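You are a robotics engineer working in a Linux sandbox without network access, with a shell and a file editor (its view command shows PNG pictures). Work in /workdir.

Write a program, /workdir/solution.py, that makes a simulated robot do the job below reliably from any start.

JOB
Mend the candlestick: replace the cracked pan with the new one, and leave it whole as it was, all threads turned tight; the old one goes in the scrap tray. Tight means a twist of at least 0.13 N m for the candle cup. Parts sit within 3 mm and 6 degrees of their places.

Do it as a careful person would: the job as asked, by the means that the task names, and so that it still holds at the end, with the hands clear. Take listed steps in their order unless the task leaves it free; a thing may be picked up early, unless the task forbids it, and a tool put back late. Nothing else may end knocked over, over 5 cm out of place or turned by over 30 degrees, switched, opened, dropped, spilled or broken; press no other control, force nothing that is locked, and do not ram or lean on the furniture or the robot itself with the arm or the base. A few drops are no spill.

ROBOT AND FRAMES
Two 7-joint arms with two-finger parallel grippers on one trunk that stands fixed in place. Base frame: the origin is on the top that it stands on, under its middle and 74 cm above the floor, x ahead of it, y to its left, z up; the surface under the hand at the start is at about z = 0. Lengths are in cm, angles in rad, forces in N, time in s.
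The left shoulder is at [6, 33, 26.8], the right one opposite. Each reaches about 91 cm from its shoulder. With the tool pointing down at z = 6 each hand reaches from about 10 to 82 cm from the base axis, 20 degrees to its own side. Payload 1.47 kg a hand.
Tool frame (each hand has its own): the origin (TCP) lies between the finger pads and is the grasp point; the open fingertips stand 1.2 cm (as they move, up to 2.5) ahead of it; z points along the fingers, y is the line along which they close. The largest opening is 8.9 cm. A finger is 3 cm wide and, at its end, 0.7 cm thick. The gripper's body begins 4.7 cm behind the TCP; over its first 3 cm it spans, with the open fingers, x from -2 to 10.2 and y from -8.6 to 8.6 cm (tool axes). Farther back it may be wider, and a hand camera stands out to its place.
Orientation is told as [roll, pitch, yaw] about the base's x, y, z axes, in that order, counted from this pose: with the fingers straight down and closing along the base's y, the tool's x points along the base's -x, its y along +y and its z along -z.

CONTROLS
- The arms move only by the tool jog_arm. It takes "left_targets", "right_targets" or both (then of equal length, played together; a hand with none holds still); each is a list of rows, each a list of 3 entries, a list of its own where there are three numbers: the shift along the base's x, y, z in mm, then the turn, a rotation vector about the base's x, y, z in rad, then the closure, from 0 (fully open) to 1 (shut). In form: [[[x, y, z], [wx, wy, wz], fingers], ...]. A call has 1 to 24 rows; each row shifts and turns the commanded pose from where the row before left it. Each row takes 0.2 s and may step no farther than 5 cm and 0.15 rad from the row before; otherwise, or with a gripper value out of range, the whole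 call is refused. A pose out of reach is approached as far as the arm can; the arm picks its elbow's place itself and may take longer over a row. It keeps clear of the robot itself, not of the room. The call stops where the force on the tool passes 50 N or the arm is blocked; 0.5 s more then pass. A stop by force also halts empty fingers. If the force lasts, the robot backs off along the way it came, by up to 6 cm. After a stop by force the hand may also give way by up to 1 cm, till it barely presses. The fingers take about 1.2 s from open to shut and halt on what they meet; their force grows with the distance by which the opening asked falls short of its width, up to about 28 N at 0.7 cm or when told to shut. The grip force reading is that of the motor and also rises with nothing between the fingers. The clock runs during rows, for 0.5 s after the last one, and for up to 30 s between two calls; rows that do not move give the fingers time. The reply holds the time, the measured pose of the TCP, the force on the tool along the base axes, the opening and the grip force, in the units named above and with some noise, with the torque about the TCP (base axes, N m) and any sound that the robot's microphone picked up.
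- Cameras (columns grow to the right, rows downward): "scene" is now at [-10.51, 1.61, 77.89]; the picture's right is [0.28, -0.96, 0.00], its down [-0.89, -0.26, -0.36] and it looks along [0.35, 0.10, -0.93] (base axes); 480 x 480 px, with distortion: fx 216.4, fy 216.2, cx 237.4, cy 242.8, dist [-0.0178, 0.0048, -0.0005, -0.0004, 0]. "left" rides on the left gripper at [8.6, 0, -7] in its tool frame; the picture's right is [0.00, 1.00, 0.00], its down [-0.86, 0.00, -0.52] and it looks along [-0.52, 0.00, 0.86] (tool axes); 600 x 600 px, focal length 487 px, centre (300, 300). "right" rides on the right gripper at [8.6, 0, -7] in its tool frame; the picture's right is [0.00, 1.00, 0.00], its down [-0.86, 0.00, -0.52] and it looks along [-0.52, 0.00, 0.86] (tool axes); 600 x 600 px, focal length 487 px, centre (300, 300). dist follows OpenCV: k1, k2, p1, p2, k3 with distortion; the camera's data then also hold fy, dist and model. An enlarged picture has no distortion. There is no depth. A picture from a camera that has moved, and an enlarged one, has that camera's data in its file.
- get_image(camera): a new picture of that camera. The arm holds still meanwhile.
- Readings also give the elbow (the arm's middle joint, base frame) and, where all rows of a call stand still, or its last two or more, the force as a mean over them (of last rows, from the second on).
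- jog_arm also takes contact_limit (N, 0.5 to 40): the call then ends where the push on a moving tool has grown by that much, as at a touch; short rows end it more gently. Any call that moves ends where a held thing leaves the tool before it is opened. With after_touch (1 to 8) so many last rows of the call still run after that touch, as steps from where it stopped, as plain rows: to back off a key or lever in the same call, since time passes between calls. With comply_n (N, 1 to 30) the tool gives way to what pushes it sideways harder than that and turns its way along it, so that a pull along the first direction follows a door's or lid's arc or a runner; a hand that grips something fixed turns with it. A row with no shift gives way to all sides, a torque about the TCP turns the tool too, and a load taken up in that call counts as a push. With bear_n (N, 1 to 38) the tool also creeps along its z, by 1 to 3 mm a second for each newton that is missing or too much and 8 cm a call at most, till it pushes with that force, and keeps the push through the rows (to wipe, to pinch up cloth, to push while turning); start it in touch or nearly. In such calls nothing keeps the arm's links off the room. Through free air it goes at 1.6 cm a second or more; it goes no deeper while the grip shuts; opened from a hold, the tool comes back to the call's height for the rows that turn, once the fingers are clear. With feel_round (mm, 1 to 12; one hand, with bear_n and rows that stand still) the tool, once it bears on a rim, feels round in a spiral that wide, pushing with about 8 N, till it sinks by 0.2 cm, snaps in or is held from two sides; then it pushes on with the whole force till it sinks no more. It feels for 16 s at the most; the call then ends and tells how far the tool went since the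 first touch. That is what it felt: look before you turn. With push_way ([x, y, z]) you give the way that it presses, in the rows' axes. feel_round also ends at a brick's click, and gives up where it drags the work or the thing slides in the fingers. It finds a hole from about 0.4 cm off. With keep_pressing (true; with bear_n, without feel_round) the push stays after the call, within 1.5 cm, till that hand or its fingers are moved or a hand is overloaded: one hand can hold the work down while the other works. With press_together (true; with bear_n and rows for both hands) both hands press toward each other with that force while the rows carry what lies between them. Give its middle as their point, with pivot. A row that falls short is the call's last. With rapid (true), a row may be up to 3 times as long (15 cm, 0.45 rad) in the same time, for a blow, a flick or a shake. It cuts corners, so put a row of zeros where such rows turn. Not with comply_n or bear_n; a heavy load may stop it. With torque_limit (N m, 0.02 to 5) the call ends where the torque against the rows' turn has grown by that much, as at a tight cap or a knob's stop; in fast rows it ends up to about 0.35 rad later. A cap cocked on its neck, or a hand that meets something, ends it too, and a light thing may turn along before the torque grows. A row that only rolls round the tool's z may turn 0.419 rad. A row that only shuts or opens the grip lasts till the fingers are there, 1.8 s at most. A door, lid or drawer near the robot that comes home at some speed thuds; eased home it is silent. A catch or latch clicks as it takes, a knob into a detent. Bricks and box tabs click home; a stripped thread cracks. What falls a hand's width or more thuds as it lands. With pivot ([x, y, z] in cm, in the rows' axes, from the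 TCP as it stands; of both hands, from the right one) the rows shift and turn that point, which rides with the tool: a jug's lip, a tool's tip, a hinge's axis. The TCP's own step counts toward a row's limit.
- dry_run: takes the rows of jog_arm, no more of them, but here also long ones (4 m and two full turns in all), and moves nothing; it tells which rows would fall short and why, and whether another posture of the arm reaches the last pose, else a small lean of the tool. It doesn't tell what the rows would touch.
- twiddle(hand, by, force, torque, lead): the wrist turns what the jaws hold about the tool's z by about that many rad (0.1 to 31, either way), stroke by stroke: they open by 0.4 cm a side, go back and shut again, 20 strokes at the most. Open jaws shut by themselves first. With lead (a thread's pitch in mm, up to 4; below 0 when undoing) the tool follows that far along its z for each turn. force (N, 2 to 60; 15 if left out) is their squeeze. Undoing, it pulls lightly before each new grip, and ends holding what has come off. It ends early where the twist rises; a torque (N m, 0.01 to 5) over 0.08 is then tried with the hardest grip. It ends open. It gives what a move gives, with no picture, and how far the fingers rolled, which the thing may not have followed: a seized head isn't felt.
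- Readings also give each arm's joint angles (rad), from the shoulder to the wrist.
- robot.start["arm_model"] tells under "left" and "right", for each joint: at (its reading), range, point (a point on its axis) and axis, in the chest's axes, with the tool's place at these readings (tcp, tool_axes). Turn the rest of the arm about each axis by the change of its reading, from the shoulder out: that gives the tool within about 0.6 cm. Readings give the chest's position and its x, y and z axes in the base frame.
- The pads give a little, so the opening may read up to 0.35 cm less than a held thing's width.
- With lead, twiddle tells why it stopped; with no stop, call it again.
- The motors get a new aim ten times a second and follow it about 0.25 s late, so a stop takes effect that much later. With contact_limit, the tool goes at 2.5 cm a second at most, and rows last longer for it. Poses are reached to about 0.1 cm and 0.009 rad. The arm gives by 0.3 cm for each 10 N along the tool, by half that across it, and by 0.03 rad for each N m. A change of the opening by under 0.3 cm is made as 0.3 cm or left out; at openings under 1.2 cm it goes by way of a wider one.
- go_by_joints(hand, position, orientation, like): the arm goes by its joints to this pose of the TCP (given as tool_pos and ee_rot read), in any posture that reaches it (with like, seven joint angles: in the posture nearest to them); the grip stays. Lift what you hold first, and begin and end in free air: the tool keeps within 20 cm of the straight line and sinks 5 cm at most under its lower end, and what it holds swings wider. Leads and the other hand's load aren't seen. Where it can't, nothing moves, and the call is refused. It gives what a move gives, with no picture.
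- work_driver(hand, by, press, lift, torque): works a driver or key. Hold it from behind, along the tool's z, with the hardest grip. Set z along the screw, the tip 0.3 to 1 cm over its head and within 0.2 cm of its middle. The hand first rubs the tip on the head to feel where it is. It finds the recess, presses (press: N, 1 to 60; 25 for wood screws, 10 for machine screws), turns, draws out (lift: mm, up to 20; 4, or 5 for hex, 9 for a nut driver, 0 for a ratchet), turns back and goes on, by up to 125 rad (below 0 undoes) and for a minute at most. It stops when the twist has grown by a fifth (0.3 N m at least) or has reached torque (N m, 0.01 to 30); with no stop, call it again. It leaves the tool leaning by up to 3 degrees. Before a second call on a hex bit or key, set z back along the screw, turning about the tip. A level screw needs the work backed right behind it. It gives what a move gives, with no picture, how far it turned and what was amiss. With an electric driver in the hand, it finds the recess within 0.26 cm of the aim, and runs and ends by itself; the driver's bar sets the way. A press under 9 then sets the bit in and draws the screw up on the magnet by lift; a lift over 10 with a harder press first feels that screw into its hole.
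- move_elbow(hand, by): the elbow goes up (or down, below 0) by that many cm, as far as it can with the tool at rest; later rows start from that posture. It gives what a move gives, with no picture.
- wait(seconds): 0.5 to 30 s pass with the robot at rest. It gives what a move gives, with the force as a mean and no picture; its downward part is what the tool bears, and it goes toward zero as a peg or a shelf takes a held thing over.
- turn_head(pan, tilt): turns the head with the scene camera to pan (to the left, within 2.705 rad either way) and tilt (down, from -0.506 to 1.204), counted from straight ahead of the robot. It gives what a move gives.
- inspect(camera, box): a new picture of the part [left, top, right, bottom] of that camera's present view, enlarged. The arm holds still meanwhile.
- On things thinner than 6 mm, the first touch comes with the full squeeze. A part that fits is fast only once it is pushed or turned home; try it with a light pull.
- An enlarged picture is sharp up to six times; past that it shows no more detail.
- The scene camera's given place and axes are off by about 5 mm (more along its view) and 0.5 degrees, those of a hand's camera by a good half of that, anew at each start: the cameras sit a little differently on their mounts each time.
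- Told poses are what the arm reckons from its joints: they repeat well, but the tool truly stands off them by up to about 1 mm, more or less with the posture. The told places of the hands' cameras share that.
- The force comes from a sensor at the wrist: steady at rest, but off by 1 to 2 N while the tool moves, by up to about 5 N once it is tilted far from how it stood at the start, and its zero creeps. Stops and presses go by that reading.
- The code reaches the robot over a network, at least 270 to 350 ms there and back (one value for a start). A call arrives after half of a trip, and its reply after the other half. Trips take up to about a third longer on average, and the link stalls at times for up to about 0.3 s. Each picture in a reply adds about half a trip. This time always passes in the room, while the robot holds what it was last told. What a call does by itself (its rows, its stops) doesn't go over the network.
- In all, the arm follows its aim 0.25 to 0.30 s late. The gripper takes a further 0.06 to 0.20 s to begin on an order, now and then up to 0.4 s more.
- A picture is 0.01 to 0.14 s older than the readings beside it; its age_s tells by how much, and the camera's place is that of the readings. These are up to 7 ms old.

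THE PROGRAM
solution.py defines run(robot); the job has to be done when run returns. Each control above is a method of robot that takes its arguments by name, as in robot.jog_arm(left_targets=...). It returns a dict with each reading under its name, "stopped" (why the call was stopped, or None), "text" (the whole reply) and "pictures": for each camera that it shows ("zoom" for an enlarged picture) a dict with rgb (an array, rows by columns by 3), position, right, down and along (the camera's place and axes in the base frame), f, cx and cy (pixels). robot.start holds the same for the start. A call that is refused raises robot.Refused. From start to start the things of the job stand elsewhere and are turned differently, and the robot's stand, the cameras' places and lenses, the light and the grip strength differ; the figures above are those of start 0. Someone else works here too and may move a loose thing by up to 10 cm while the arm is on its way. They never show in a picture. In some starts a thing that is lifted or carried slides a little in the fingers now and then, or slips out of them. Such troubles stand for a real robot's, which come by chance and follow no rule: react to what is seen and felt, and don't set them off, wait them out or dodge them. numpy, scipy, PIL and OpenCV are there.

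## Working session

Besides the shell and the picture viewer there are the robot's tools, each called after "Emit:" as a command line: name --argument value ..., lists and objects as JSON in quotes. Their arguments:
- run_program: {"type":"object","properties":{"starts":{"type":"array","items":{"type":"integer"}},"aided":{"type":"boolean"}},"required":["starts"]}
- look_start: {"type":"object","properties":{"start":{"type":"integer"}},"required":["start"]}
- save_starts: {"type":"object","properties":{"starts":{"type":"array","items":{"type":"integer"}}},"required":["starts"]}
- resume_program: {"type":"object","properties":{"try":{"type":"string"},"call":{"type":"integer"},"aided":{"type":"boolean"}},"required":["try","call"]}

Start 0 reads:
time_s: 0.0
left_tool_pos: [31.21, 23.69, 47.1]
left_ee_rot: [0.002, 0.004, 0.002]
left_force: [0.0, 0.0, 0.0]
left_moment: [0.0, 0.0, 0.0]
left_gripper_width: 8.88
left_grip_force: 0.0
left_joint angles: [1.391, -0.733, -0.501, 1.81, -0.354, 1.977, -2.279]
left_elbow: [5.61, 49.38, 51.69]
right_tool_pos: [31.78, -4.01, 39.74]
right_ee_rot: [-0.002, 0.001, 0.0]
right_force: [0.0, 0.0, 0.0]
right_moment: [0.0, 0.0, 0.0]
right_gripper_width: 8.88
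right_grip_force: 0.1
right_joint angles: [0.759, -0.278, 0.068, 1.84, 0.019, 1.581, -2.316]
right_elbow: [3.59, -34.81, 56.41]
chest position: [0.0, 0.0, 26.8]
chest axes: [[1.0, 0.0, 0.0], [0.0, 1.0, 0.0], [0.0, 0.0, 1.0]]
head pan, tilt: [0.284, 1.201]
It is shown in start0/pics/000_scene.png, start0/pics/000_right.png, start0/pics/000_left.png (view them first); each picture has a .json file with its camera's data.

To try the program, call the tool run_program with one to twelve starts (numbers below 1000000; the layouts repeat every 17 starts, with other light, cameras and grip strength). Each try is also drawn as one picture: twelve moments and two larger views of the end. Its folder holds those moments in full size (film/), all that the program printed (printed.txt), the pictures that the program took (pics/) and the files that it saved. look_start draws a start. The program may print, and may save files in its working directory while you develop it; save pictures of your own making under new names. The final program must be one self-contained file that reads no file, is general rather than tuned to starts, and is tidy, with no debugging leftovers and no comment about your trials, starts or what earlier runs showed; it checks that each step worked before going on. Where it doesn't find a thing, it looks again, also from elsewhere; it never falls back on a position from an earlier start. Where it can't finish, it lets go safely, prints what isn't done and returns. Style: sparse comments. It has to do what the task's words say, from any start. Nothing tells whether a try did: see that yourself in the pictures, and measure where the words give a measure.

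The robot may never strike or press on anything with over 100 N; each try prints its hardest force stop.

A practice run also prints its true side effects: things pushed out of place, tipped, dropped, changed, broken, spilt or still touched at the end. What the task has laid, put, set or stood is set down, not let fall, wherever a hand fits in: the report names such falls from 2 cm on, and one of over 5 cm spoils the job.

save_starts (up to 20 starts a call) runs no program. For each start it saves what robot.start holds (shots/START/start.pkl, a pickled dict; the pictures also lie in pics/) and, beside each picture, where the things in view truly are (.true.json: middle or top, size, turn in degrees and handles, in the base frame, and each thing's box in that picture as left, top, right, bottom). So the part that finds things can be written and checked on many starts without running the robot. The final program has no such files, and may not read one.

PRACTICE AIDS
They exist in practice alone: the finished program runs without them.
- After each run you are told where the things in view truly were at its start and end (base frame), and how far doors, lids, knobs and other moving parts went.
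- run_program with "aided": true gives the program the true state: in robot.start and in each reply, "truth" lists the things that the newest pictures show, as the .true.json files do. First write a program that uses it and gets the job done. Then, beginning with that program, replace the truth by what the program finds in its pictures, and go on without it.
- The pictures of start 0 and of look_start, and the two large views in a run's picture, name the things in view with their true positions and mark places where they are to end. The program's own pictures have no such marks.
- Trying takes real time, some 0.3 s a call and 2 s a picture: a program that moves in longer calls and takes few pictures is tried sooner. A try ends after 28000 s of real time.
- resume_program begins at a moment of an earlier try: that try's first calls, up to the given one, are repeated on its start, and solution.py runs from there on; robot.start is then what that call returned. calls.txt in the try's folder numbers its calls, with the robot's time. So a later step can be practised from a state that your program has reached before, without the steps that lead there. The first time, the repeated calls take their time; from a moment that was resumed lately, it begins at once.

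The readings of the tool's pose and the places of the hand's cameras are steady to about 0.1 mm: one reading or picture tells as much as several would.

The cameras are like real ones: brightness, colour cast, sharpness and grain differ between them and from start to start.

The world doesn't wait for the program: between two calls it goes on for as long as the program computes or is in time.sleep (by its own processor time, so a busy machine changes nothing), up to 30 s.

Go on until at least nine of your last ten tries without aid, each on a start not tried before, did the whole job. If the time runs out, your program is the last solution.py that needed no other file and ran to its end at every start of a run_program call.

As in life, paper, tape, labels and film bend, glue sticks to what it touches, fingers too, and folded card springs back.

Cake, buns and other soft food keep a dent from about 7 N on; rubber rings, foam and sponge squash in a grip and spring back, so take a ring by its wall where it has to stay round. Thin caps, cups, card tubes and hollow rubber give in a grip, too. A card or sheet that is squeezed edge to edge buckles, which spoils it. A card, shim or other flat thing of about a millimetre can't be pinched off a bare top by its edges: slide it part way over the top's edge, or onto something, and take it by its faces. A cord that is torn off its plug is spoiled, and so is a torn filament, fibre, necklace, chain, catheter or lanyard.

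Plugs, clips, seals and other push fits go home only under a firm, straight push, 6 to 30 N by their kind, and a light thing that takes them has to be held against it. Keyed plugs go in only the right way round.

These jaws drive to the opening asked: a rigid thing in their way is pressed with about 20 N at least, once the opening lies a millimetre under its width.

```bash
cd /workdir; ls -laR . | head -50; cat start0/pics/*.json; nproc; python3 -c "import cv2, scipy, numpy; print(cv2.__version__, scipy.__version__, numpy.__version__)"
```

```text
.:
total 16
drwxr-xr-x  4 agent agent 4096 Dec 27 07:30 .
drwxr-xr-x 22 root  root  4096 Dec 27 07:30 ..
drwxr-xr-x  2 agent agent 4096 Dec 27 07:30 pics
drwxr-xr-x  3 agent agent 4096 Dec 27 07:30 start0

./pics:
total 8
drwxr-xr-x 2 agent agent 4096 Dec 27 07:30 .
drwxr-xr-x 4 agent agent 4096 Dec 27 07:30 ..

./start0:
total 12
drwxr-xr-x 3 agent agent 4096 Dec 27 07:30 .
drwxr-xr-x 4 agent agent 4096 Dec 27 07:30 ..
drwxr-xr-x 2 agent agent 4096 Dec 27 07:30 pics

./start0/pics:
total 1080
drwxr-xr-x 2 agent agent   4096 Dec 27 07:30 .
drwxr-xr-x 3 agent agent   4096 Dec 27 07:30 ..
-rw-r--r-- 1 agent agent    191 Jan  1  1970 000_left.json
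-rw-r--r-- 1 agent agent 406346 Jan  1  1970 000_left.png
-rw-r--r-- 1 agent agent    191 Jan  1  1970 000_right.json
-rw-r--r-- 1 agent agent 378368 Jan  1  1970 000_right.png
-rw-r--r-- 1 agent agent    273 Jan  1  1970 000_scene.json
-rw-r--r-- 1 agent agent 293753 Jan  1  1970 000_scene.png
{"position": [22.56, 23.6, 54.13], "right": [-0.003, 1.0, -0.0005], "down": [0.8568, 0.0028, 0.5157], "along": [0.5157, 0.0011, -0.8568], "f": 486.8, "cx": 300.0, "cy": 300.0, "age_s": 0.022}{"position": [23.15, -4.1, 46.83], "right": [-0.0006, 1.0, -0.0026], "down": [0.8559, 0.002, 0.5172], "along": [0.5172, -0.002, -0.8559], "f": 486.8, "cx": 300.0, "cy": 300.0, "age_s": 0.037}{"position": [-10.51, 1.61, 77.89], "right": [0.2814, -0.9596, 0.0], "down": [-0.8944, -0.2622, -0.3624], "along": [0.3477, 0.102, -0.932], "f": 216.4, "cx": 237.4, "cy": 242.8, "fy": 216.2, "dist": [-0.0178, 0.0048, -0.0005, -0.0004, 0], "model": "radial", "age_s": 0.027}2
4.12.0 1.16.1 2.3.5
```

View /workdir/start0/pics/000_scene.png

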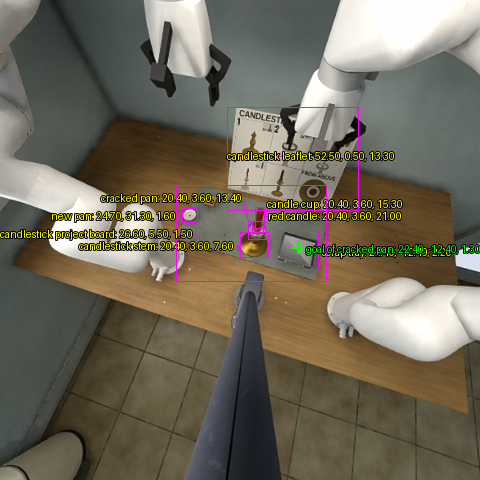

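View /workdir/start0/pics/000_right.png

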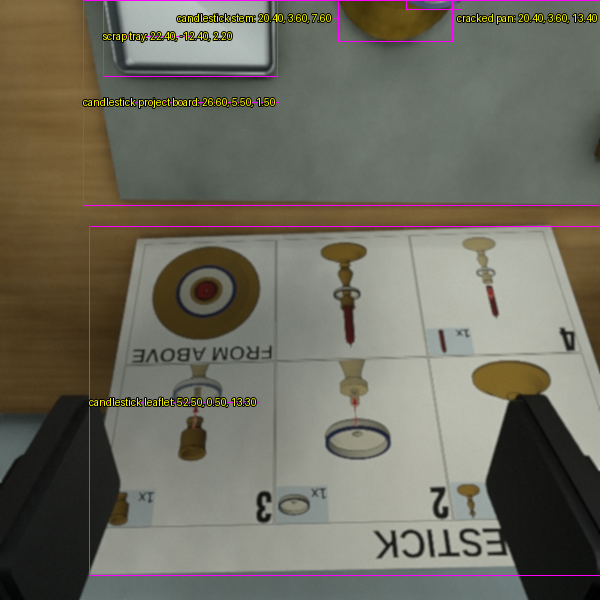

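View /workdir/start0/pics/000_left.png

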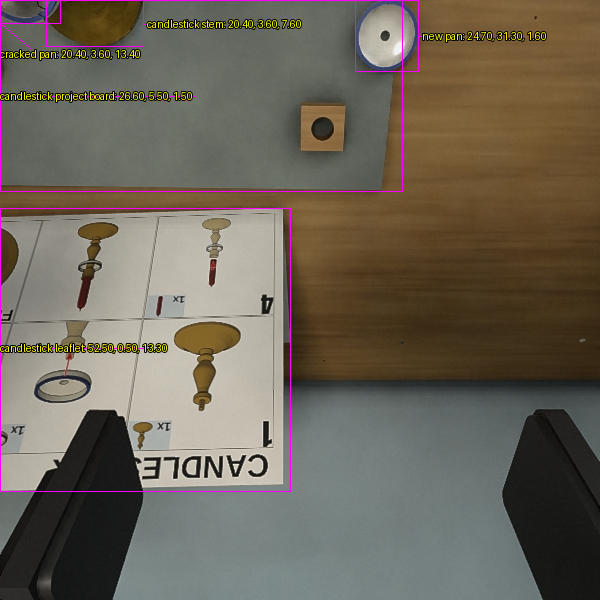

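Emit:
save_starts --starts '[0,1,2,3,4,5,6,7,8,9,10,11,12,13,14,15,16]'

```text
shots/0: start.pkl, pics/000_scene.true.json, pics/000_right.true.json, pics/000_left.true.json
shots/1: start.pkl, pics/000_scene.true.json, pics/000_right.true.json, pics/000_left.true.json
shots/2: start.pkl, pics/000_scene.true.json, pics/000_right.true.json, pics/000_left.true.json
shots/3: start.pkl, pics/000_scene.true.json, pics/000_right.true.json, pics/000_left.true.json
shots/4: start.pkl, pics/000_scene.true.json, pics/000_right.true.json, pics/000_left.true.json
shots/5: start.pkl, pics/000_scene.true.json, pics/000_right.true.json, pics/000_left.true.json
shots/6: start.pkl, pics/000_scene.true.json, pics/000_right.true.json, pics/000_left.true.json
shots/7: start.pkl, pics/000_scene.true.json, pics/000_right.true.json, pics/000_left.true.json
shots/8: start.pkl, pics/000_scene.true.json, pics/000_right.true.json, pics/000_left.true.json
shots/9: start.pkl, pics/000_scene.true.json, pics/000_right.true.json, pics/000_left.true.json
shots/10: start.pkl, pics/000_scene.true.json, pics/000_right.true.json, pics/000_left.true.json
shots/11: start.pkl, pics/000_scene.true.json, pics/000_right.true.json, pics/000_left.true.json
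shots/12: start.pkl, pics/000_scene.true.json, pics/000_right.true.json, pics/000_left.true.json
shots/13: start.pkl, pics/000_scene.true.json, pics/000_right.true.json, pics/000_left.true.json
shots/14: start.pkl, pics/000_scene.true.json, pics/000_right.true.json, pics/000_left.true.json
shots/15: start.pkl, pics/000_scene.true.json, pics/000_right.true.json, pics/000_left.true.json
shots/16: start.pkl, pics/000_scene.true.json, pics/000_right.true.json, pics/000_left.true.json
```

Emit:
look_start --start 1

```text
time_s: 0.0
left_tool_pos: [37.23, 12.1, 37.75]
left_ee_rot: [0.0, 0.0, 0.001]
left_force: [0.0, 0.0, 0.0]
left_moment: [0.0, 0.0, 0.0]
left_gripper_width: 8.89
left_grip_force: 0.1
left_joint angles: [0.949, -0.349, -0.284, 1.946, -0.096, 1.532, -2.457]
left_elbow: [4.1, 38.2, 56.09]
right_tool_pos: [35.2, -17.15, 36.94]
right_ee_rot: [0.0, 0.0, 0.0]
right_force: [0.0, 0.0, 0.0]
right_moment: [0.0, 0.0, 0.0]
right_gripper_width: 8.89
right_grip_force: 0.1
right_joint angles: [1.187, -0.565, -0.482, 2.08, -0.251, 1.574, -2.374]
right_elbow: [3.8, -44.8, 53.99]
chest position: [-0.01, 0.0, 26.8]
chest axes: [[1.0, 0.0004, 0.0], [-0.0004, 1.0, 0.0], [0.0, 0.0, 1.0]]
head pan, tilt: [0.042, 1.077]
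pictures: runs/002_start1/pics/000_scene.png, runs/002_start1/pics/000_right.png, runs/002_start1/pics/000_left.png
```

```bash
cd /workdir; for f in shots/0/pics/*.true.json; do echo $f; cat $f; echo; done; python3 -c "
import pickle
d=pickle.load(open('shots/0/start.pkl','rb'))
for k,v in d.items():
    if k!='pictures': print(k, v)
for k,v in d['pictures'].items(): print(k, {a:(b if a!='rgb' else b.shape) for a,b in v.items()})
"
```

```text
shots/0/pics/000_left.true.json
{"time_s": 0.0, "things": [{"name": "candlestick stem", "centre": [20.4, 3.6, 7.6], "size": [10.4, 10.4, 13.4], "yaw": -83.0, "tilt": 0, "foot_top_z": [0.9, 14.3], "box": [46, 0, 143, 46]}, {"name": "new pan", "centre": [24.7, 31.3, 1.6], "size": [5.8, 5.8, 1.4], "yaw": -53.0, "tilt": 0, "foot_top_z": [0.9, 2.3], "box": [355, 0, 418, 71]}, {"name": "red candle", "centre": [20.4, 3.6, 21.0], "size": [2.0, 2.0, 11.8], "yaw": -83.0, "tilt": 0, "foot_top_z": [15.1, 26.9]}, {"name": "candle cup", "centre": [20.4, 3.6, 15.3], "size": [3.0, 2.9, 4.4], "yaw": -83.0, "tilt": 0, "foot_top_z": [13.1, 17.5]}, {"name": "cracked pan", "centre": [20.4, 3.6, 13.4], "size": [5.8, 5.8, 1.4], "yaw": -83.0, "tilt": 0, "foot_top_z": [12.7, 14.0], "box": [0, 0, 60, 23]}, {"name": "scrap tray", "top": [22.4, -12.4, 1.3], "size": [12.4, 10.4], "yaw": -91.0}, {"name": "candlestick leaflet", "centre": [52.5, 0.5, 13.3], "size": [42.0, 19.3, 26.5], "yaw": -88.0, "tilt": 0, "foot_top_z": [0.0, 26.5], "box": [0, 208, 290, 491]}, {"name": "scrap tray", "centre": [22.4, -12.4, 2.2], "size": [13.0, 11.0, 2.6], "yaw": -91.0, "tilt": 0, "foot_top_z": [0.9, 3.5]}, {"name": "candlestick project board", "centre": [26.6, 5.5, 1.5], "size": [54.0, 26.0, 2.9], "yaw": -91.0, "tilt": 0, "foot_top_z": [0.0, 2.9], "box": [0, 0, 402, 191]}]}
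shots/0/pics/000_right.true.json
{"time_s": 0.0, "things": [{"name": "candlestick stem", "centre": [20.4, 3.6, 7.6], "size": [10.4, 10.4, 13.4], "yaw": -83.0, "tilt": 0, "foot_top_z": [0.9, 14.3], "box": [338, 0, 452, 41]}, {"name": "new pan", "centre": [24.7, 31.3, 1.6], "size": [5.8, 5.8, 1.4], "yaw": -53.0, "tilt": 0, "foot_top_z": [0.9, 2.3]}, {"name": "red candle", "centre": [20.4, 3.6, 21.0], "size": [2.0, 2.0, 11.8], "yaw": -83.0, "tilt": 0, "foot_top_z": [15.1, 26.9]}, {"name": "candle cup", "centre": [20.4, 3.6, 15.3], "size": [3.0, 2.9, 4.4], "yaw": -83.0, "tilt": 0, "foot_top_z": [13.1, 17.5]}, {"name": "cracked pan", "centre": [20.4, 3.6, 13.4], "size": [5.8, 5.8, 1.4], "yaw": -83.0, "tilt": 0, "foot_top_z": [12.7, 14.0], "box": [406, 0, 461, 9]}, {"name": "scrap tray", "top": [22.4, -12.4, 1.3], "size": [12.4, 10.4], "yaw": -91.0}, {"name": "candlestick leaflet", "centre": [52.5, 0.5, 13.3], "size": [42.0, 19.3, 26.5], "yaw": -88.0, "tilt": 0, "foot_top_z": [0.0, 26.5], "box": [89, 226, 600, 575]}, {"name": "scrap tray", "centre": [22.4, -12.4, 2.2], "size": [13.0, 11.0, 2.6], "yaw": -91.0, "tilt": 0, "foot_top_z": [0.9, 3.5], "box": [103, 0, 277, 76]}, {"name": "candlestick project board", "centre": [26.6, 5.5, 1.5], "size": [54.0, 26.0, 2.9], "yaw": -91.0, "tilt": 0, "foot_top_z": [0.0, 2.9], "box": [83, 0, 600, 205]}]}
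shots/0/pics/000_scene.true.json
{"time_s": 0.0, "things": [{"name": "candlestick stem", "centre": [20.4, 3.6, 7.6], "size": [10.4, 10.4, 13.4], "yaw": -83.0, "tilt": 0, "foot_top_z": [0.9, 14.3], "box": [240, 232, 268, 257]}, {"name": "new pan", "centre": [24.7, 31.3, 1.6], "size": [5.8, 5.8, 1.4], "yaw": -53.0, "tilt": 0, "foot_top_z": [0.9, 2.3], "box": [182, 208, 197, 222]}, {"name": "red candle", "centre": [20.4, 3.6, 21.0], "size": [2.0, 2.0, 11.8], "yaw": -83.0, "tilt": 0, "foot_top_z": [15.1, 26.9], "box": [255, 207, 264, 228]}, {"name": "candle cup", "centre": [20.4, 3.6, 15.3], "size": [3.0, 2.9, 4.4], "yaw": -83.0, "tilt": 0, "foot_top_z": [13.1, 17.5], "box": [252, 221, 263, 233]}, {"name": "cracked pan", "centre": [20.4, 3.6, 13.4], "size": [5.8, 5.8, 1.4], "yaw": -83.0, "tilt": 0, "foot_top_z": [12.7, 14.0], "box": [248, 221, 265, 239]}, {"name": "scrap tray", "top": [22.4, -12.4, 1.3], "size": [12.4, 10.4], "yaw": -91.0}, {"name": "candlestick leaflet", "centre": [52.5, 0.5, 13.3], "size": [42.0, 19.3, 26.5], "yaw": -88.0, "tilt": 0, "foot_top_z": [0.0, 26.5], "box": [227, 107, 358, 210]}, {"name": "scrap tray", "centre": [22.4, -12.4, 2.2], "size": [13.0, 11.0, 2.6], "yaw": -91.0, "tilt": 0, "foot_top_z": [0.9, 3.5], "box": [277, 231, 318, 269]}, {"name": "candlestick project board", "centre": [26.6, 5.5, 1.5], "size": [54.0, 26.0, 2.9], "yaw": -91.0, "tilt": 0, "foot_top_z": [0.0, 2.9], "box": [176, 185, 326, 281]}]}
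stopped None
text time_s: 0.0
left_tool_pos: [31.21, 23.69, 47.1]
left_ee_rot: [0.002, 0.004, 0.002]
left_force: [0.0, 0.0, 0.0]
left_moment: [0.0, 0.0, 0.0]
left_gripper_width: 8.88
left_grip_force: 0.0
left_joint angles: [1.391, -0.733, -0.501, 1.81, -0.354, 1.977, -2.279]
left_elbow: [5.61, 49.38, 51.69]
right_tool_pos: [31.78, -4.01, 39.74]
right_ee_rot: [-0.002, 0.001, 0.0]
right_force: [0.0, 0.0, 0.0]
right_moment: [0.0, 0.0, 0.0]
right_gripper_width: 8.88
right_grip_force: 0.1
right_joint angles: [0.759, -0.278, 0.068, 1.84, 0.019, 1.581, -2.316]
right_elbow: [3.59, -34.81, 56.41]
chest position: [0.0, 0.0, 26.8]
chest axes: [[1.0, 0.0, 0.0], [0.0, 1.0, 0.0], [0.0, 0.0, 1.0]]
head pan, tilt: [0.284, 1.201]
time_s 0.0
left_tool_pos [31.21, 23.69, 47.1]
left_ee_rot [0.002, 0.004, 0.002]
left_force [0.0, 0.0, 0.0]
left_moment [0.0, 0.0, 0.0]
left_gripper_width 8.88
left_grip_force 0.0
left_joint angles [1.391, -0.733, -0.501, 1.81, -0.354, 1.977, -2.279]
left_elbow [5.61, 49.38, 51.69]
right_tool_pos [31.78, -4.01, 39.74]
right_ee_rot [-0.002, 0.001, 0.0]
right_force [0.0, 0.0, 0.0]
right_moment [0.0, 0.0, 0.0]
right_gripper_width 8.88
right_grip_force 0.1
right_joint angles [0.759, -0.278, 0.068, 1.84, 0.019, 1.581, -2.316]
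right_elbow [3.59, -34.81, 56.41]
chest position [0.0, 0.0, 26.8]
chest axes [[1.0, 0.0, 0.0], [0.0, 1.0, 0.0], [0.0, 0.0, 1.0]]
head pan, tilt [0.284, 1.201]
arm_model {'left': {'at': [1.39103, -0.73217, -0.50021, 1.8106, -0.35448, 1.97781, -2.27888], 'range': [[-3.05433, 3.05433], [-2.02458, 2.05949], [-3.05433, 3.05433], [-0.05236, 3.15905], [-3.05433, 3.05433], [-1.65806, 3.10669], [-3.05433, 3.05433]], 'point': [[6.0, 33.0, 0.0], [6.0, 33.0, 0.0], [2.5, 52.27, 21.79], [5.59, 49.35, 24.87], [26.33, 29.42, 45.02], [26.33, 29.42, 45.02], [31.26, 23.67, 35.3]], 'axis': [[0.0, 0.0, -1.0], [0.9839, 0.1788, 0.0], [0.1195, -0.6577, -0.7437], [0.7995, 0.5079, -0.3207], [-0.6002, 0.6966, -0.3932], [0.758, 0.6522, -0.0016], [0.003, -0.0011, 1.0]], 'slides': [False, False, False, False, False, False, False], 'tcp': [31.21, 23.69, 20.32], 'tool_axes': [[-1.0, -0.0025, 0.003], [-0.0025, 1.0, 0.0011], [-0.003, 0.0011, -1.0]]}, 'right': {'at': [0.75974, -0.27768, 0.06859, 1.83993, 0.01902, 1.58057, -2.31605], 'range': [[-3.05433, 3.05433], [-2.02458, 2.05949], [-3.05433, 3.05433], [-0.05236, 3.15905], [-3.05433, 3.05433], [-1.65806, 3.10669], [-3.05433, 3.05433]], 'point': [[6.0, -33.0, 0.0], [6.0, -33.0, 0.0], [0.18, -38.53, 28.18], [3.58, -34.8, 29.62], [26.65, -9.57, 37.64], [26.65, -9.57, 37.64], [31.79, -4.0, 27.92]], 'axis': [[0.0, 0.0, 1.0], [-0.6887, 0.725, 0.0], [-0.1988, -0.1888, 0.9617], [-0.7349, 0.678, -0.0188], [0.6779, 0.7351, 0.0079], [-0.7351, 0.678, 0.0003], [-0.0014, -0.0011, -1.0]], 'slides': [False, False, False, False, False, False, False], 'tcp': [31.77, -4.01, 12.94], 'tool_axes': [[-1.0, -0.0003, 0.0014], [-0.0003, 1.0, -0.0011], [-0.0014, -0.0011, -1.0]]}}
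scene {'position': array([-10.51,   1.61,  77.89]), 'right': array([ 0.2814, -0.9596,  0.    ]), 'down': array([-0.8944, -0.2622, -0.3624]), 'along': array([ 0.3477,  0.102 , -0.932 ]), 'f': 216.4, 'cx': 237.4, 'cy': 242.8, 'fy': 216.2, 'dist': array([-0.0178,  0.0048, -0.0005, -0.0004,  0.    ]), 'model': 'radial', 'age_s': 0.027, 'rgb': (480, 480, 3)}
right {'position': array([23.15, -4.1 , 46.83]), 'right': array([-6.0e-04,  1.0e+00, -2.6e-03]), 'down': array([0.8559, 0.002 , 0.5172]), 'along': array([ 0.5172, -0.002 , -0.8559]), 'f': 486.8, 'cx': 300.0, 'cy': 300.0, 'age_s': 0.037, 'rgb': (600, 600, 3)}
left {'position': array([22.56, 23.6 , 54.13]), 'right': array([-3.e-03,  1.e+00, -5.e-04]), 'down': array([0.8568, 0.0028, 0.5157]), 'along': array([ 0.5157,  0.0011, -0.8568]), 'f': 486.8, 'cx': 300.0, 'cy': 300.0, 'age_s': 0.022, 'rgb': (600, 600, 3)}
```

View /workdir/runs/002_start1/pics/000_scene.png

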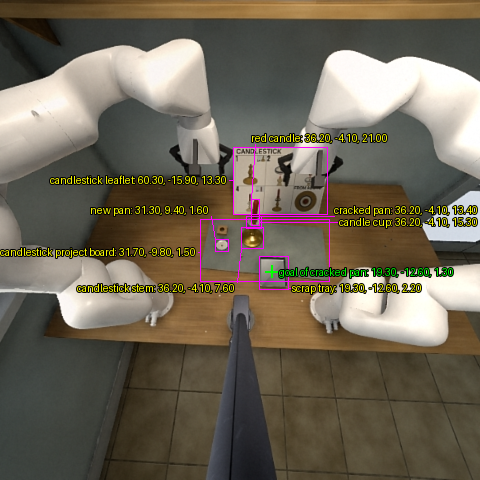

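```bash
cd /workdir; cat > tab.py <<'E'
import json,pickle,glob
for s in range(17):
    th={}
    for c in ['scene','left','right']:
        for t in json.load(open(f'shots/{s}/pics/000_{c}.true.json'))['things']:
            if 'centre' in t: th[t['name']]=t
    d=pickle.load(open(f'shots/{s}/start.pkl','rb'))
    print('---',s,d['left_tool_pos'],d['right_tool_pos'],d['head pan, tilt'],d['pictures']['scene']['position'], d['chest position'])
    for n,t in sorted(th.items()): print('   ',n,t['centre'],t['size'],t['yaw'],t['tilt'],t['foot_top_z'])
E
python3 tab.py
python3 -c "
import cv2,numpy as np
ims=[cv2.imread(f'shots/{s}/pics/000_scene.png') for s in range(17)]
for k in range(2):
    sub=ims[k*9:k*9+9]
    while len(sub)<9: sub.append(np.zeros_like(ims[0]))
    cv2.imwrite(f'pics/scenes{k}.png',np.vstack([np.hstack(sub[i*3:i*3+3]) for i in range(3)]))
"
```

```text
--- 0 [31.21, 23.69, 47.1] [31.78, -4.01, 39.74] [0.284, 1.201] [-10.51   1.61  77.89] [0.0, 0.0, 26.8]
    candle cup [20.4, 3.6, 15.3] [3.0, 2.9, 4.4] -83.0 0 [13.1, 17.5]
    candlestick leaflet [52.5, 0.5, 13.3] [42.0, 19.3, 26.5] -88.0 0 [0.0, 26.5]
    candlestick project board [26.6, 5.5, 1.5] [54.0, 26.0, 2.9] -91.0 0 [0.0, 2.9]
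    candlestick stem [20.4, 3.6, 7.6] [10.4, 10.4, 13.4] -83.0 0 [0.9, 14.3]
    cracked pan [20.4, 3.6, 13.4] [5.8, 5.8, 1.4] -83.0 0 [12.7, 14.0]
    new pan [24.7, 31.3, 1.6] [5.8, 5.8, 1.4] -53.0 0 [0.9, 2.3]
    red candle [20.4, 3.6, 21.0] [2.0, 2.0, 11.8] -83.0 0 [15.1, 26.9]
    scrap tray [22.4, -12.4, 2.2] [13.0, 11.0, 2.6] -91.0 0 [0.9, 3.5]
--- 1 [37.23, 12.1, 37.75] [35.2, -17.15, 36.94] [0.042, 1.077] [-9.37  0.28 78.66] [-0.01, 0.0, 26.8]
    candle cup [36.2, -4.1, 15.3] [3.0, 2.9, 4.4] -112.0 0 [13.1, 17.5]
    candlestick leaflet [60.3, -15.9, 13.3] [42.0, 19.3, 26.5] -88.0 0 [0.0, 26.5]
    candlestick project board [31.7, -9.8, 1.5] [54.0, 26.0, 2.9] -94.0 0 [0.0, 2.9]
    candlestick stem [36.2, -4.1, 7.6] [10.4, 10.4, 13.4] -112.0 0 [0.9, 14.3]
    cracked pan [36.2, -4.1, 13.4] [5.8, 5.8, 1.4] -112.0 0 [12.7, 14.0]
    new pan [31.3, 9.4, 1.6] [5.8, 5.8, 1.4] 134.0 0 [0.9, 2.3]
    red candle [36.2, -4.1, 21.0] [2.0, 2.0, 11.8] -112.0 0 [15.1, 26.9]
    scrap tray [19.3, -12.6, 2.2] [13.0, 11.0, 2.6] 179.0 0 [0.9, 3.5]
--- 2 [37.31, 11.97, 47.68] [34.18, -19.14, 43.96] [-0.023, 1.201] [-10.28  -0.14  77.89] [0.01, -0.0, 26.79]
    candle cup [23.9, -2.6, 15.3] [3.0, 2.9, 4.4] -127.0 0 [13.1, 17.5]
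    candlestick stem [23.9, -2.6, 7.6] [10.4, 10.4, 13.4] -127.0 0 [0.9, 14.3]
    cracked pan [23.9, -2.6, 13.4] [5.8, 5.8, 1.4] -127.0 0 [12.7, 14.0]
    new pan [29.7, 16.8, 1.6] [5.8, 5.8, 1.4] -167.0 0 [0.9, 2.3]
    red candle [23.9, -2.6, 21.0] [2.0, 2.0, 11.8] -127.0 0 [15.1, 26.9]
    scrap tray [25.3, -23.5, 2.2] [13.0, 11.0, 2.6] -92.0 0 [0.9, 3.5]
--- 3 [36.88, 13.24, 40.94] [36.44, -14.32, 37.33] [0.077, 1.114] [-9.65  0.49 78.4 ] [0.01, -0.0, 26.82]
    candle cup [26.1, 0.7, 15.3] [3.0, 2.9, 4.4] -90.0 0 [13.1, 17.5]
    candlestick leaflet [61.5, -3.0, 13.3] [42.0, 19.3, 26.5] -91.0 0 [0.0, 26.5]
    candlestick project board [30.8, -4.5, 1.5] [54.0, 26.0, 2.9] -100.0 0 [0.0, 2.9]
    candlestick stem [26.1, 0.7, 7.6] [10.4, 10.4, 13.4] -90.0 0 [0.9, 14.3]
    cracked pan [26.1, 0.7, 13.4] [5.8, 5.8, 1.4] -90.0 0 [12.7, 14.1]
    new pan [24.9, 20.3, 1.6] [5.8, 5.8, 1.4] -100.0 0 [0.9, 2.3]
    red candle [26.1, 0.7, 21.0] [2.0, 2.0, 11.8] -90.0 0 [15.1, 26.9]
    scrap tray [23.7, -21.5, 2.2] [13.0, 11.0, 2.6] -100.0 0 [0.9, 3.5]
--- 4 [36.46, 14.39, 45.4] [36.83, -13.19, 39.34] [-0.073, 1.031] [-9.07 -0.51 78.96] [0.02, -0.0, 26.8]
    candle cup [37.6, 1.2, 15.3] [3.0, 2.9, 4.4] -128.0 0 [13.1, 17.5]
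    candlestick leaflet [57.9, -2.3, 13.3] [42.0, 19.3, 26.5] -90.0 0 [0.0, 26.5]
    candlestick project board [31.7, 2.0, 1.5] [54.0, 26.0, 2.9] -89.0 0 [0.0, 2.9]
    candlestick stem [37.6, 1.2, 7.6] [10.4, 10.4, 13.4] -128.0 0 [0.9, 14.3]
    cracked pan [37.6, 1.2, 13.4] [5.8, 5.8, 1.4] -128.0 0 [12.7, 14.0]
    mirror leaflet [62.9, 3.0, 81.3] [42.0, 19.3, 26.5] -90.0 0 [68.0, 94.5]
    new pan [21.3, 11.2, 1.6] [5.8, 5.8, 1.4] 78.0 0 [0.9, 2.3]
    red candle [37.6, 1.2, 21.0] [2.0, 2.0, 11.8] -128.0 0 [15.1, 26.9]
    scrap tray [27.9, -16.1, 2.2] [13.0, 11.0, 2.6] -89.0 0 [0.9, 3.5]
--- 5 [33.34, 20.59, 41.54] [37.2, -12.3, 45.88] [0.091, 1.03] [-9.06  0.63 78.97] [0.0, 0.02, 26.78]
    candle cup [35.2, 8.9, 15.3] [3.0, 2.9, 4.4] -104.0 0 [13.1, 17.5]
    candlestick leaflet [58.4, 0.5, 13.3] [42.0, 19.3, 26.5] -89.0 0 [0.0, 26.5]
    candlestick project board [32.1, 6.7, 1.5] [54.0, 26.0, 2.9] -91.0 0 [0.0, 2.9]
    candlestick stem [35.2, 8.9, 7.6] [10.4, 10.4, 13.4] -104.0 0 [0.9, 14.3]
    cracked pan [35.2, 8.9, 13.4] [5.8, 5.8, 1.4] -104.0 0 [12.7, 14.0]
    mirror leaflet [62.9, 3.0, 81.3] [42.0, 19.3, 26.5] -90.0 0 [68.0, 94.5]
    new pan [23.3, 9.2, 1.6] [5.8, 5.8, 1.4] 153.0 0 [0.9, 2.3]
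    red candle [35.2, 8.9, 21.0] [2.0, 2.0, 11.8] -104.0 0 [15.1, 26.9]
--- 6 [38.5, 25.72, 40.7] [31.99, -1.65, 46.7] [0.15, 1.089] [-9.52  0.98 78.57] [-0.0, -0.0, 26.8]
    candle cup [30.6, 6.5, 15.3] [3.0, 2.9, 4.4] -105.0 0 [13.1, 17.5]
    candlestick project board [30.5, 9.9, 1.5] [54.0, 26.0, 2.9] -100.0 0 [0.0, 2.9]
    candlestick stem [30.6, 6.5, 7.6] [10.4, 10.4, 13.4] -105.0 0 [0.9, 14.3]
    cracked pan [30.6, 6.5, 13.4] [5.8, 5.8, 1.4] -105.0 0 [12.7, 14.0]
    new pan [24.1, 28.5, 1.6] [5.8, 5.8, 1.4] 147.0 0 [0.9, 2.3]
    red candle [30.6, 6.5, 21.0] [2.0, 2.0, 11.8] -105.0 0 [15.1, 26.9]
--- 7 [35.61, 16.2, 38.47] [36.78, -13.51, 47.16] [-0.288, 1.173] [-10.31  -1.68  78.05] [0.01, 0.01, 26.8]
    candle cup [29.1, 3.5, 15.3] [3.0, 2.9, 4.4] -94.0 0 [13.1, 17.5]
    candlestick leaflet [55.9, 3.5, 13.3] [42.0, 19.3, 26.5] -87.0 0 [0.0, 26.5]
    candlestick project board [27.3, 6.7, 1.5] [54.0, 26.0, 2.9] -94.0 0 [0.0, 2.9]
    candlestick stem [29.1, 3.5, 7.6] [10.4, 10.4, 13.4] -94.0 0 [0.9, 14.3]
    cracked pan [29.1, 3.5, 13.4] [5.8, 5.8, 1.4] -94.0 0 [12.7, 14.0]
    new pan [15.8, 5.8, 1.6] [5.8, 5.8, 1.4] 81.0 0 [0.9, 2.3]
    red candle [29.1, 3.5, 21.0] [2.0, 2.0, 11.8] -94.0 0 [15.1, 26.9]
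--- 8 [38.45, 7.31, 47.29] [35.28, -29.92, 40.43] [-0.072, 1.021] [-8.99 -0.5  79.04] [-0.01, -0.0, 26.79]
    candle cup [25.1, -8.6, 15.3] [3.0, 2.9, 4.4] -94.0 0 [13.1, 17.5]
    candlestick leaflet [56.7, -1.8, 13.3] [42.0, 19.3, 26.5] -89.0 0 [0.0, 26.5]
    candlestick stem [25.1, -8.6, 7.6] [10.4, 10.4, 13.4] -94.0 0 [0.9, 14.3]
    cracked pan [25.1, -8.6, 13.4] [5.8, 5.8, 1.4] -94.0 0 [12.7, 14.0]
    new pan [25.9, 18.9, 1.6] [5.8, 5.8, 1.4] -17.0 0 [0.9, 2.3]
    red candle [25.1, -8.6, 21.0] [2.0, 2.0, 11.8] -94.0 0 [15.1, 26.9]
    scrap tray [21.7, -22.0, 2.2] [13.0, 11.0, 2.6] -93.0 0 [0.9, 3.5]
--- 9 [33.51, 20.29, 37.48] [37.0, -12.79, 47.04] [-0.068, 1.115] [-9.65 -0.42 78.4 ] [0.0, -0.0, 26.81]
    candle cup [24.3, 2.3, 15.3] [3.0, 2.9, 4.4] -81.0 0 [13.1, 17.5]
    candlestick leaflet [52.2, -2.8, 13.3] [42.0, 19.3, 26.5] -91.0 0 [0.0, 26.5]
    candlestick project board [26.0, -2.3, 1.5] [54.0, 26.0, 2.9] -92.0 0 [0.0, 2.9]
    candlestick stem [24.3, 2.3, 7.6] [10.4, 10.4, 13.4] -81.0 0 [0.9, 14.3]
    cracked pan [24.3, 2.3, 13.4] [5.8, 5.8, 1.4] -81.0 0 [12.7, 14.0]
    new pan [20.3, 19.0, 1.6] [5.8, 5.8, 1.4] 36.0 0 [0.9, 2.3]
    red candle [24.3, 2.3, 21.0] [2.0, 2.0, 11.8] -81.0 0 [15.1, 26.9]
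--- 10 [34.68, 18.23, 45.58] [37.59, -10.82, 43.26] [-0.185, 1.077] [-9.48 -1.22 78.65] [-0.01, 0.01, 26.81]
    candle cup [33.8, 6.1, 15.3] [3.0, 2.9, 4.4] -47.0 0 [13.1, 17.5]
    candlestick leaflet [58.7, 13.2, 13.3] [42.0, 19.3, 26.5] -87.0 0 [0.0, 26.5]
    candlestick stem [33.8, 6.1, 7.6] [10.4, 10.4, 13.4] -47.0 0 [0.9, 14.3]
    cracked pan [33.8, 6.1, 13.4] [5.8, 5.8, 1.4] -47.0 0 [12.7, 14.0]
    new pan [18.7, 1.6, 1.5] [5.8, 5.8, 1.4] -37.0 25 [-0.8, 3.8]
    red candle [33.8, 6.1, 21.0] [2.0, 2.0, 11.8] -47.0 0 [15.1, 26.9]
    scrap tray [27.1, -15.5, 2.2] [13.0, 11.0, 2.6] -93.0 0 [0.9, 3.5]
--- 11 [36.05, 15.24, 38.39] [34.82, -17.87, 44.17] [-0.15, 0.974] [-8.67 -1.11 79.24] [-0.01, -0.02, 26.8]
    candle cup [26.7, 1.9, 15.3] [3.0, 2.9, 4.4] -116.0 0 [13.1, 17.5]
    candlestick leaflet [59.6, -7.5, 13.3] [42.0, 19.3, 26.5] -88.0 0 [0.0, 26.5]
    candlestick project board [30.8, -1.8, 1.5] [54.0, 26.0, 2.9] -96.0 0 [0.0, 2.9]
    candlestick stem [26.7, 1.9, 7.6] [10.4, 10.4, 13.4] -116.0 0 [0.9, 14.3]
    cracked pan [26.7, 1.9, 13.4] [5.8, 5.8, 1.4] -116.0 0 [12.7, 14.0]
    new pan [31.3, 14.1, 1.6] [5.8, 5.8, 1.4] 124.0 0 [0.9, 2.3]
    red candle [26.7, 1.9, 21.0] [2.0, 2.0, 11.8] -116.0 0 [15.1, 26.9]
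    scrap tray [24.8, -19.3, 2.2] [13.0, 11.0, 2.6] -96.0 0 [0.9, 3.5]
--- 12 [36.65, 13.81, 43.71] [35.92, -15.59, 38.65] [-0.01, 1.107] [-9.57 -0.08 78.45] [0.0, -0.0, 26.79]
    candle cup [24.6, -3.7, 15.3] [3.0, 2.9, 4.4] -112.0 0 [13.1, 17.5]
    candlestick leaflet [60.0, -0.8, 13.3] [42.0, 19.3, 26.5] -86.0 0 [0.0, 26.5]
    candlestick project board [30.8, -3.5, 1.5] [54.0, 26.0, 2.9] -97.0 0 [0.0, 2.9]
    candlestick stem [24.6, -3.7, 7.6] [10.4, 10.4, 13.4] -112.0 0 [0.9, 14.3]
    cracked pan [24.6, -3.7, 13.4] [5.8, 5.8, 1.4] -112.0 0 [12.7, 14.0]
    new pan [30.5, 20.2, 1.6] [5.8, 5.8, 1.4] -150.0 0 [0.9, 2.3]
    red candle [24.6, -3.7, 21.0] [2.0, 2.0, 11.8] -112.0 0 [15.1, 26.9]
    scrap tray [24.7, -20.9, 2.2] [13.0, 11.0, 2.6] -97.0 0 [0.9, 3.5]
--- 13 [36.61, 13.98, 38.86] [37.25, -11.96, 45.67] [0.094, 1.169] [-10.07   0.56  78.07] [-0.02, 0.01, 26.8]
    candle cup [37.2, 5.3, 15.3] [3.0, 2.9, 4.4] -100.0 0 [13.1, 17.5]
    candlestick leaflet [58.8, -8.0, 13.3] [42.0, 19.3, 26.5] -84.0 0 [0.0, 26.5]
    candlestick project board [31.3, -4.3, 1.5] [54.0, 26.0, 2.9] -92.0 0 [0.0, 2.9]
    candlestick stem [37.2, 5.3, 7.6] [10.4, 10.4, 13.4] -100.0 0 [0.9, 14.3]
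    cracked pan [37.2, 5.3, 13.4] [5.8, 5.8, 1.4] -100.0 0 [12.7, 14.0]
    new pan [18.2, 2.9, 1.5] [5.8, 5.8, 1.4] 102.0 25 [-0.6, 3.6]
    red candle [37.2, 5.3, 21.0] [2.0, 2.0, 11.8] -100.0 0 [15.1, 26.9]
--- 14 [32.88, 21.15, 38.04] [37.15, -12.45, 37.47] [-0.072, 0.951] [-8.55 -0.54 79.53] [0.0, -0.01, 26.79]
    candle cup [32.9, 4.3, 15.3] [3.0, 2.9, 4.4] -67.0 0 [13.1, 17.5]
    candlestick leaflet [62.0, 2.4, 13.3] [42.0, 19.3, 26.5] -90.0 0 [0.0, 26.5]
    candlestick project board [31.7, 0.3, 1.5] [54.0, 26.0, 2.9] -97.0 0 [0.0, 2.9]
    candlestick stem [32.9, 4.3, 7.6] [10.4, 10.4, 13.4] -67.0 0 [0.9, 14.3]
    cracked pan [32.9, 4.3, 13.4] [5.8, 5.8, 1.4] -67.0 0 [12.7, 14.0]
    new pan [24.2, 23.7, 1.6] [5.8, 5.8, 1.4] -31.0 0 [0.9, 2.3]
    red candle [32.9, 4.3, 21.0] [2.0, 2.0, 11.8] -67.0 0 [15.1, 26.9]
    scrap tray [25.4, -17.0, 2.2] [13.0, 11.0, 2.6] -97.0 0 [0.9, 3.5]
--- 15 [37.1, 27.65, 37.69] [38.71, -6.1, 46.59] [0.182, 1.169] [-10.15   1.06  78.06] [0.02, -0.0, 26.81]
    candle cup [33.0, 9.6, 15.3] [3.0, 2.9, 4.4] -156.0 0 [13.1, 17.5]
    candlestick leaflet [60.5, 4.9, 13.3] [42.0, 19.3, 26.5] -91.0 0 [0.0, 26.5]
    candlestick project board [30.6, 5.1, 1.5] [54.0, 26.0, 2.9] -99.0 0 [0.0, 2.9]
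    candlestick stem [33.0, 9.6, 7.6] [10.4, 10.4, 13.4] -156.0 0 [0.9, 14.3]
    cracked pan [33.0, 9.6, 13.4] [5.8, 5.8, 1.4] -156.0 0 [12.7, 14.0]
    new pan [20.1, 15.6, 1.6] [5.8, 5.8, 1.4] -55.0 0 [0.9, 2.3]
    red candle [33.0, 9.6, 21.0] [2.0, 2.0, 11.8] -156.0 0 [15.1, 26.9]
--- 16 [39.1, 2.18, 41.76] [32.51, -21.84, 45.95] [-0.253, 1.089] [-9.66 -1.65 78.57] [-0.0, 0.01, 26.8]
    candle cup [31.8, -7.6, 15.3] [3.0, 2.9, 4.4] -46.0 0 [13.1, 17.5]
    candlestick leaflet [60.3, -15.9, 13.3] [42.0, 19.3, 26.5] -93.0 0 [0.0, 26.5]
    candlestick project board [31.4, -12.8, 1.5] [54.0, 26.0, 2.9] -93.0 0 [0.0, 2.9]
    candlestick stem [31.8, -7.6, 7.6] [10.4, 10.4, 13.4] -46.0 0 [0.9, 14.3]
    cracked pan [31.8, -7.6, 13.4] [5.8, 5.8, 1.4] -46.0 0 [12.7, 14.0]
    new pan [19.7, 11.0, 1.6] [5.8, 5.8, 1.4] -56.0 0 [0.9, 2.3]
    red candle [31.8, -7.6, 21.0] [2.0, 2.0, 11.8] -46.0 0 [15.1, 26.9]
```

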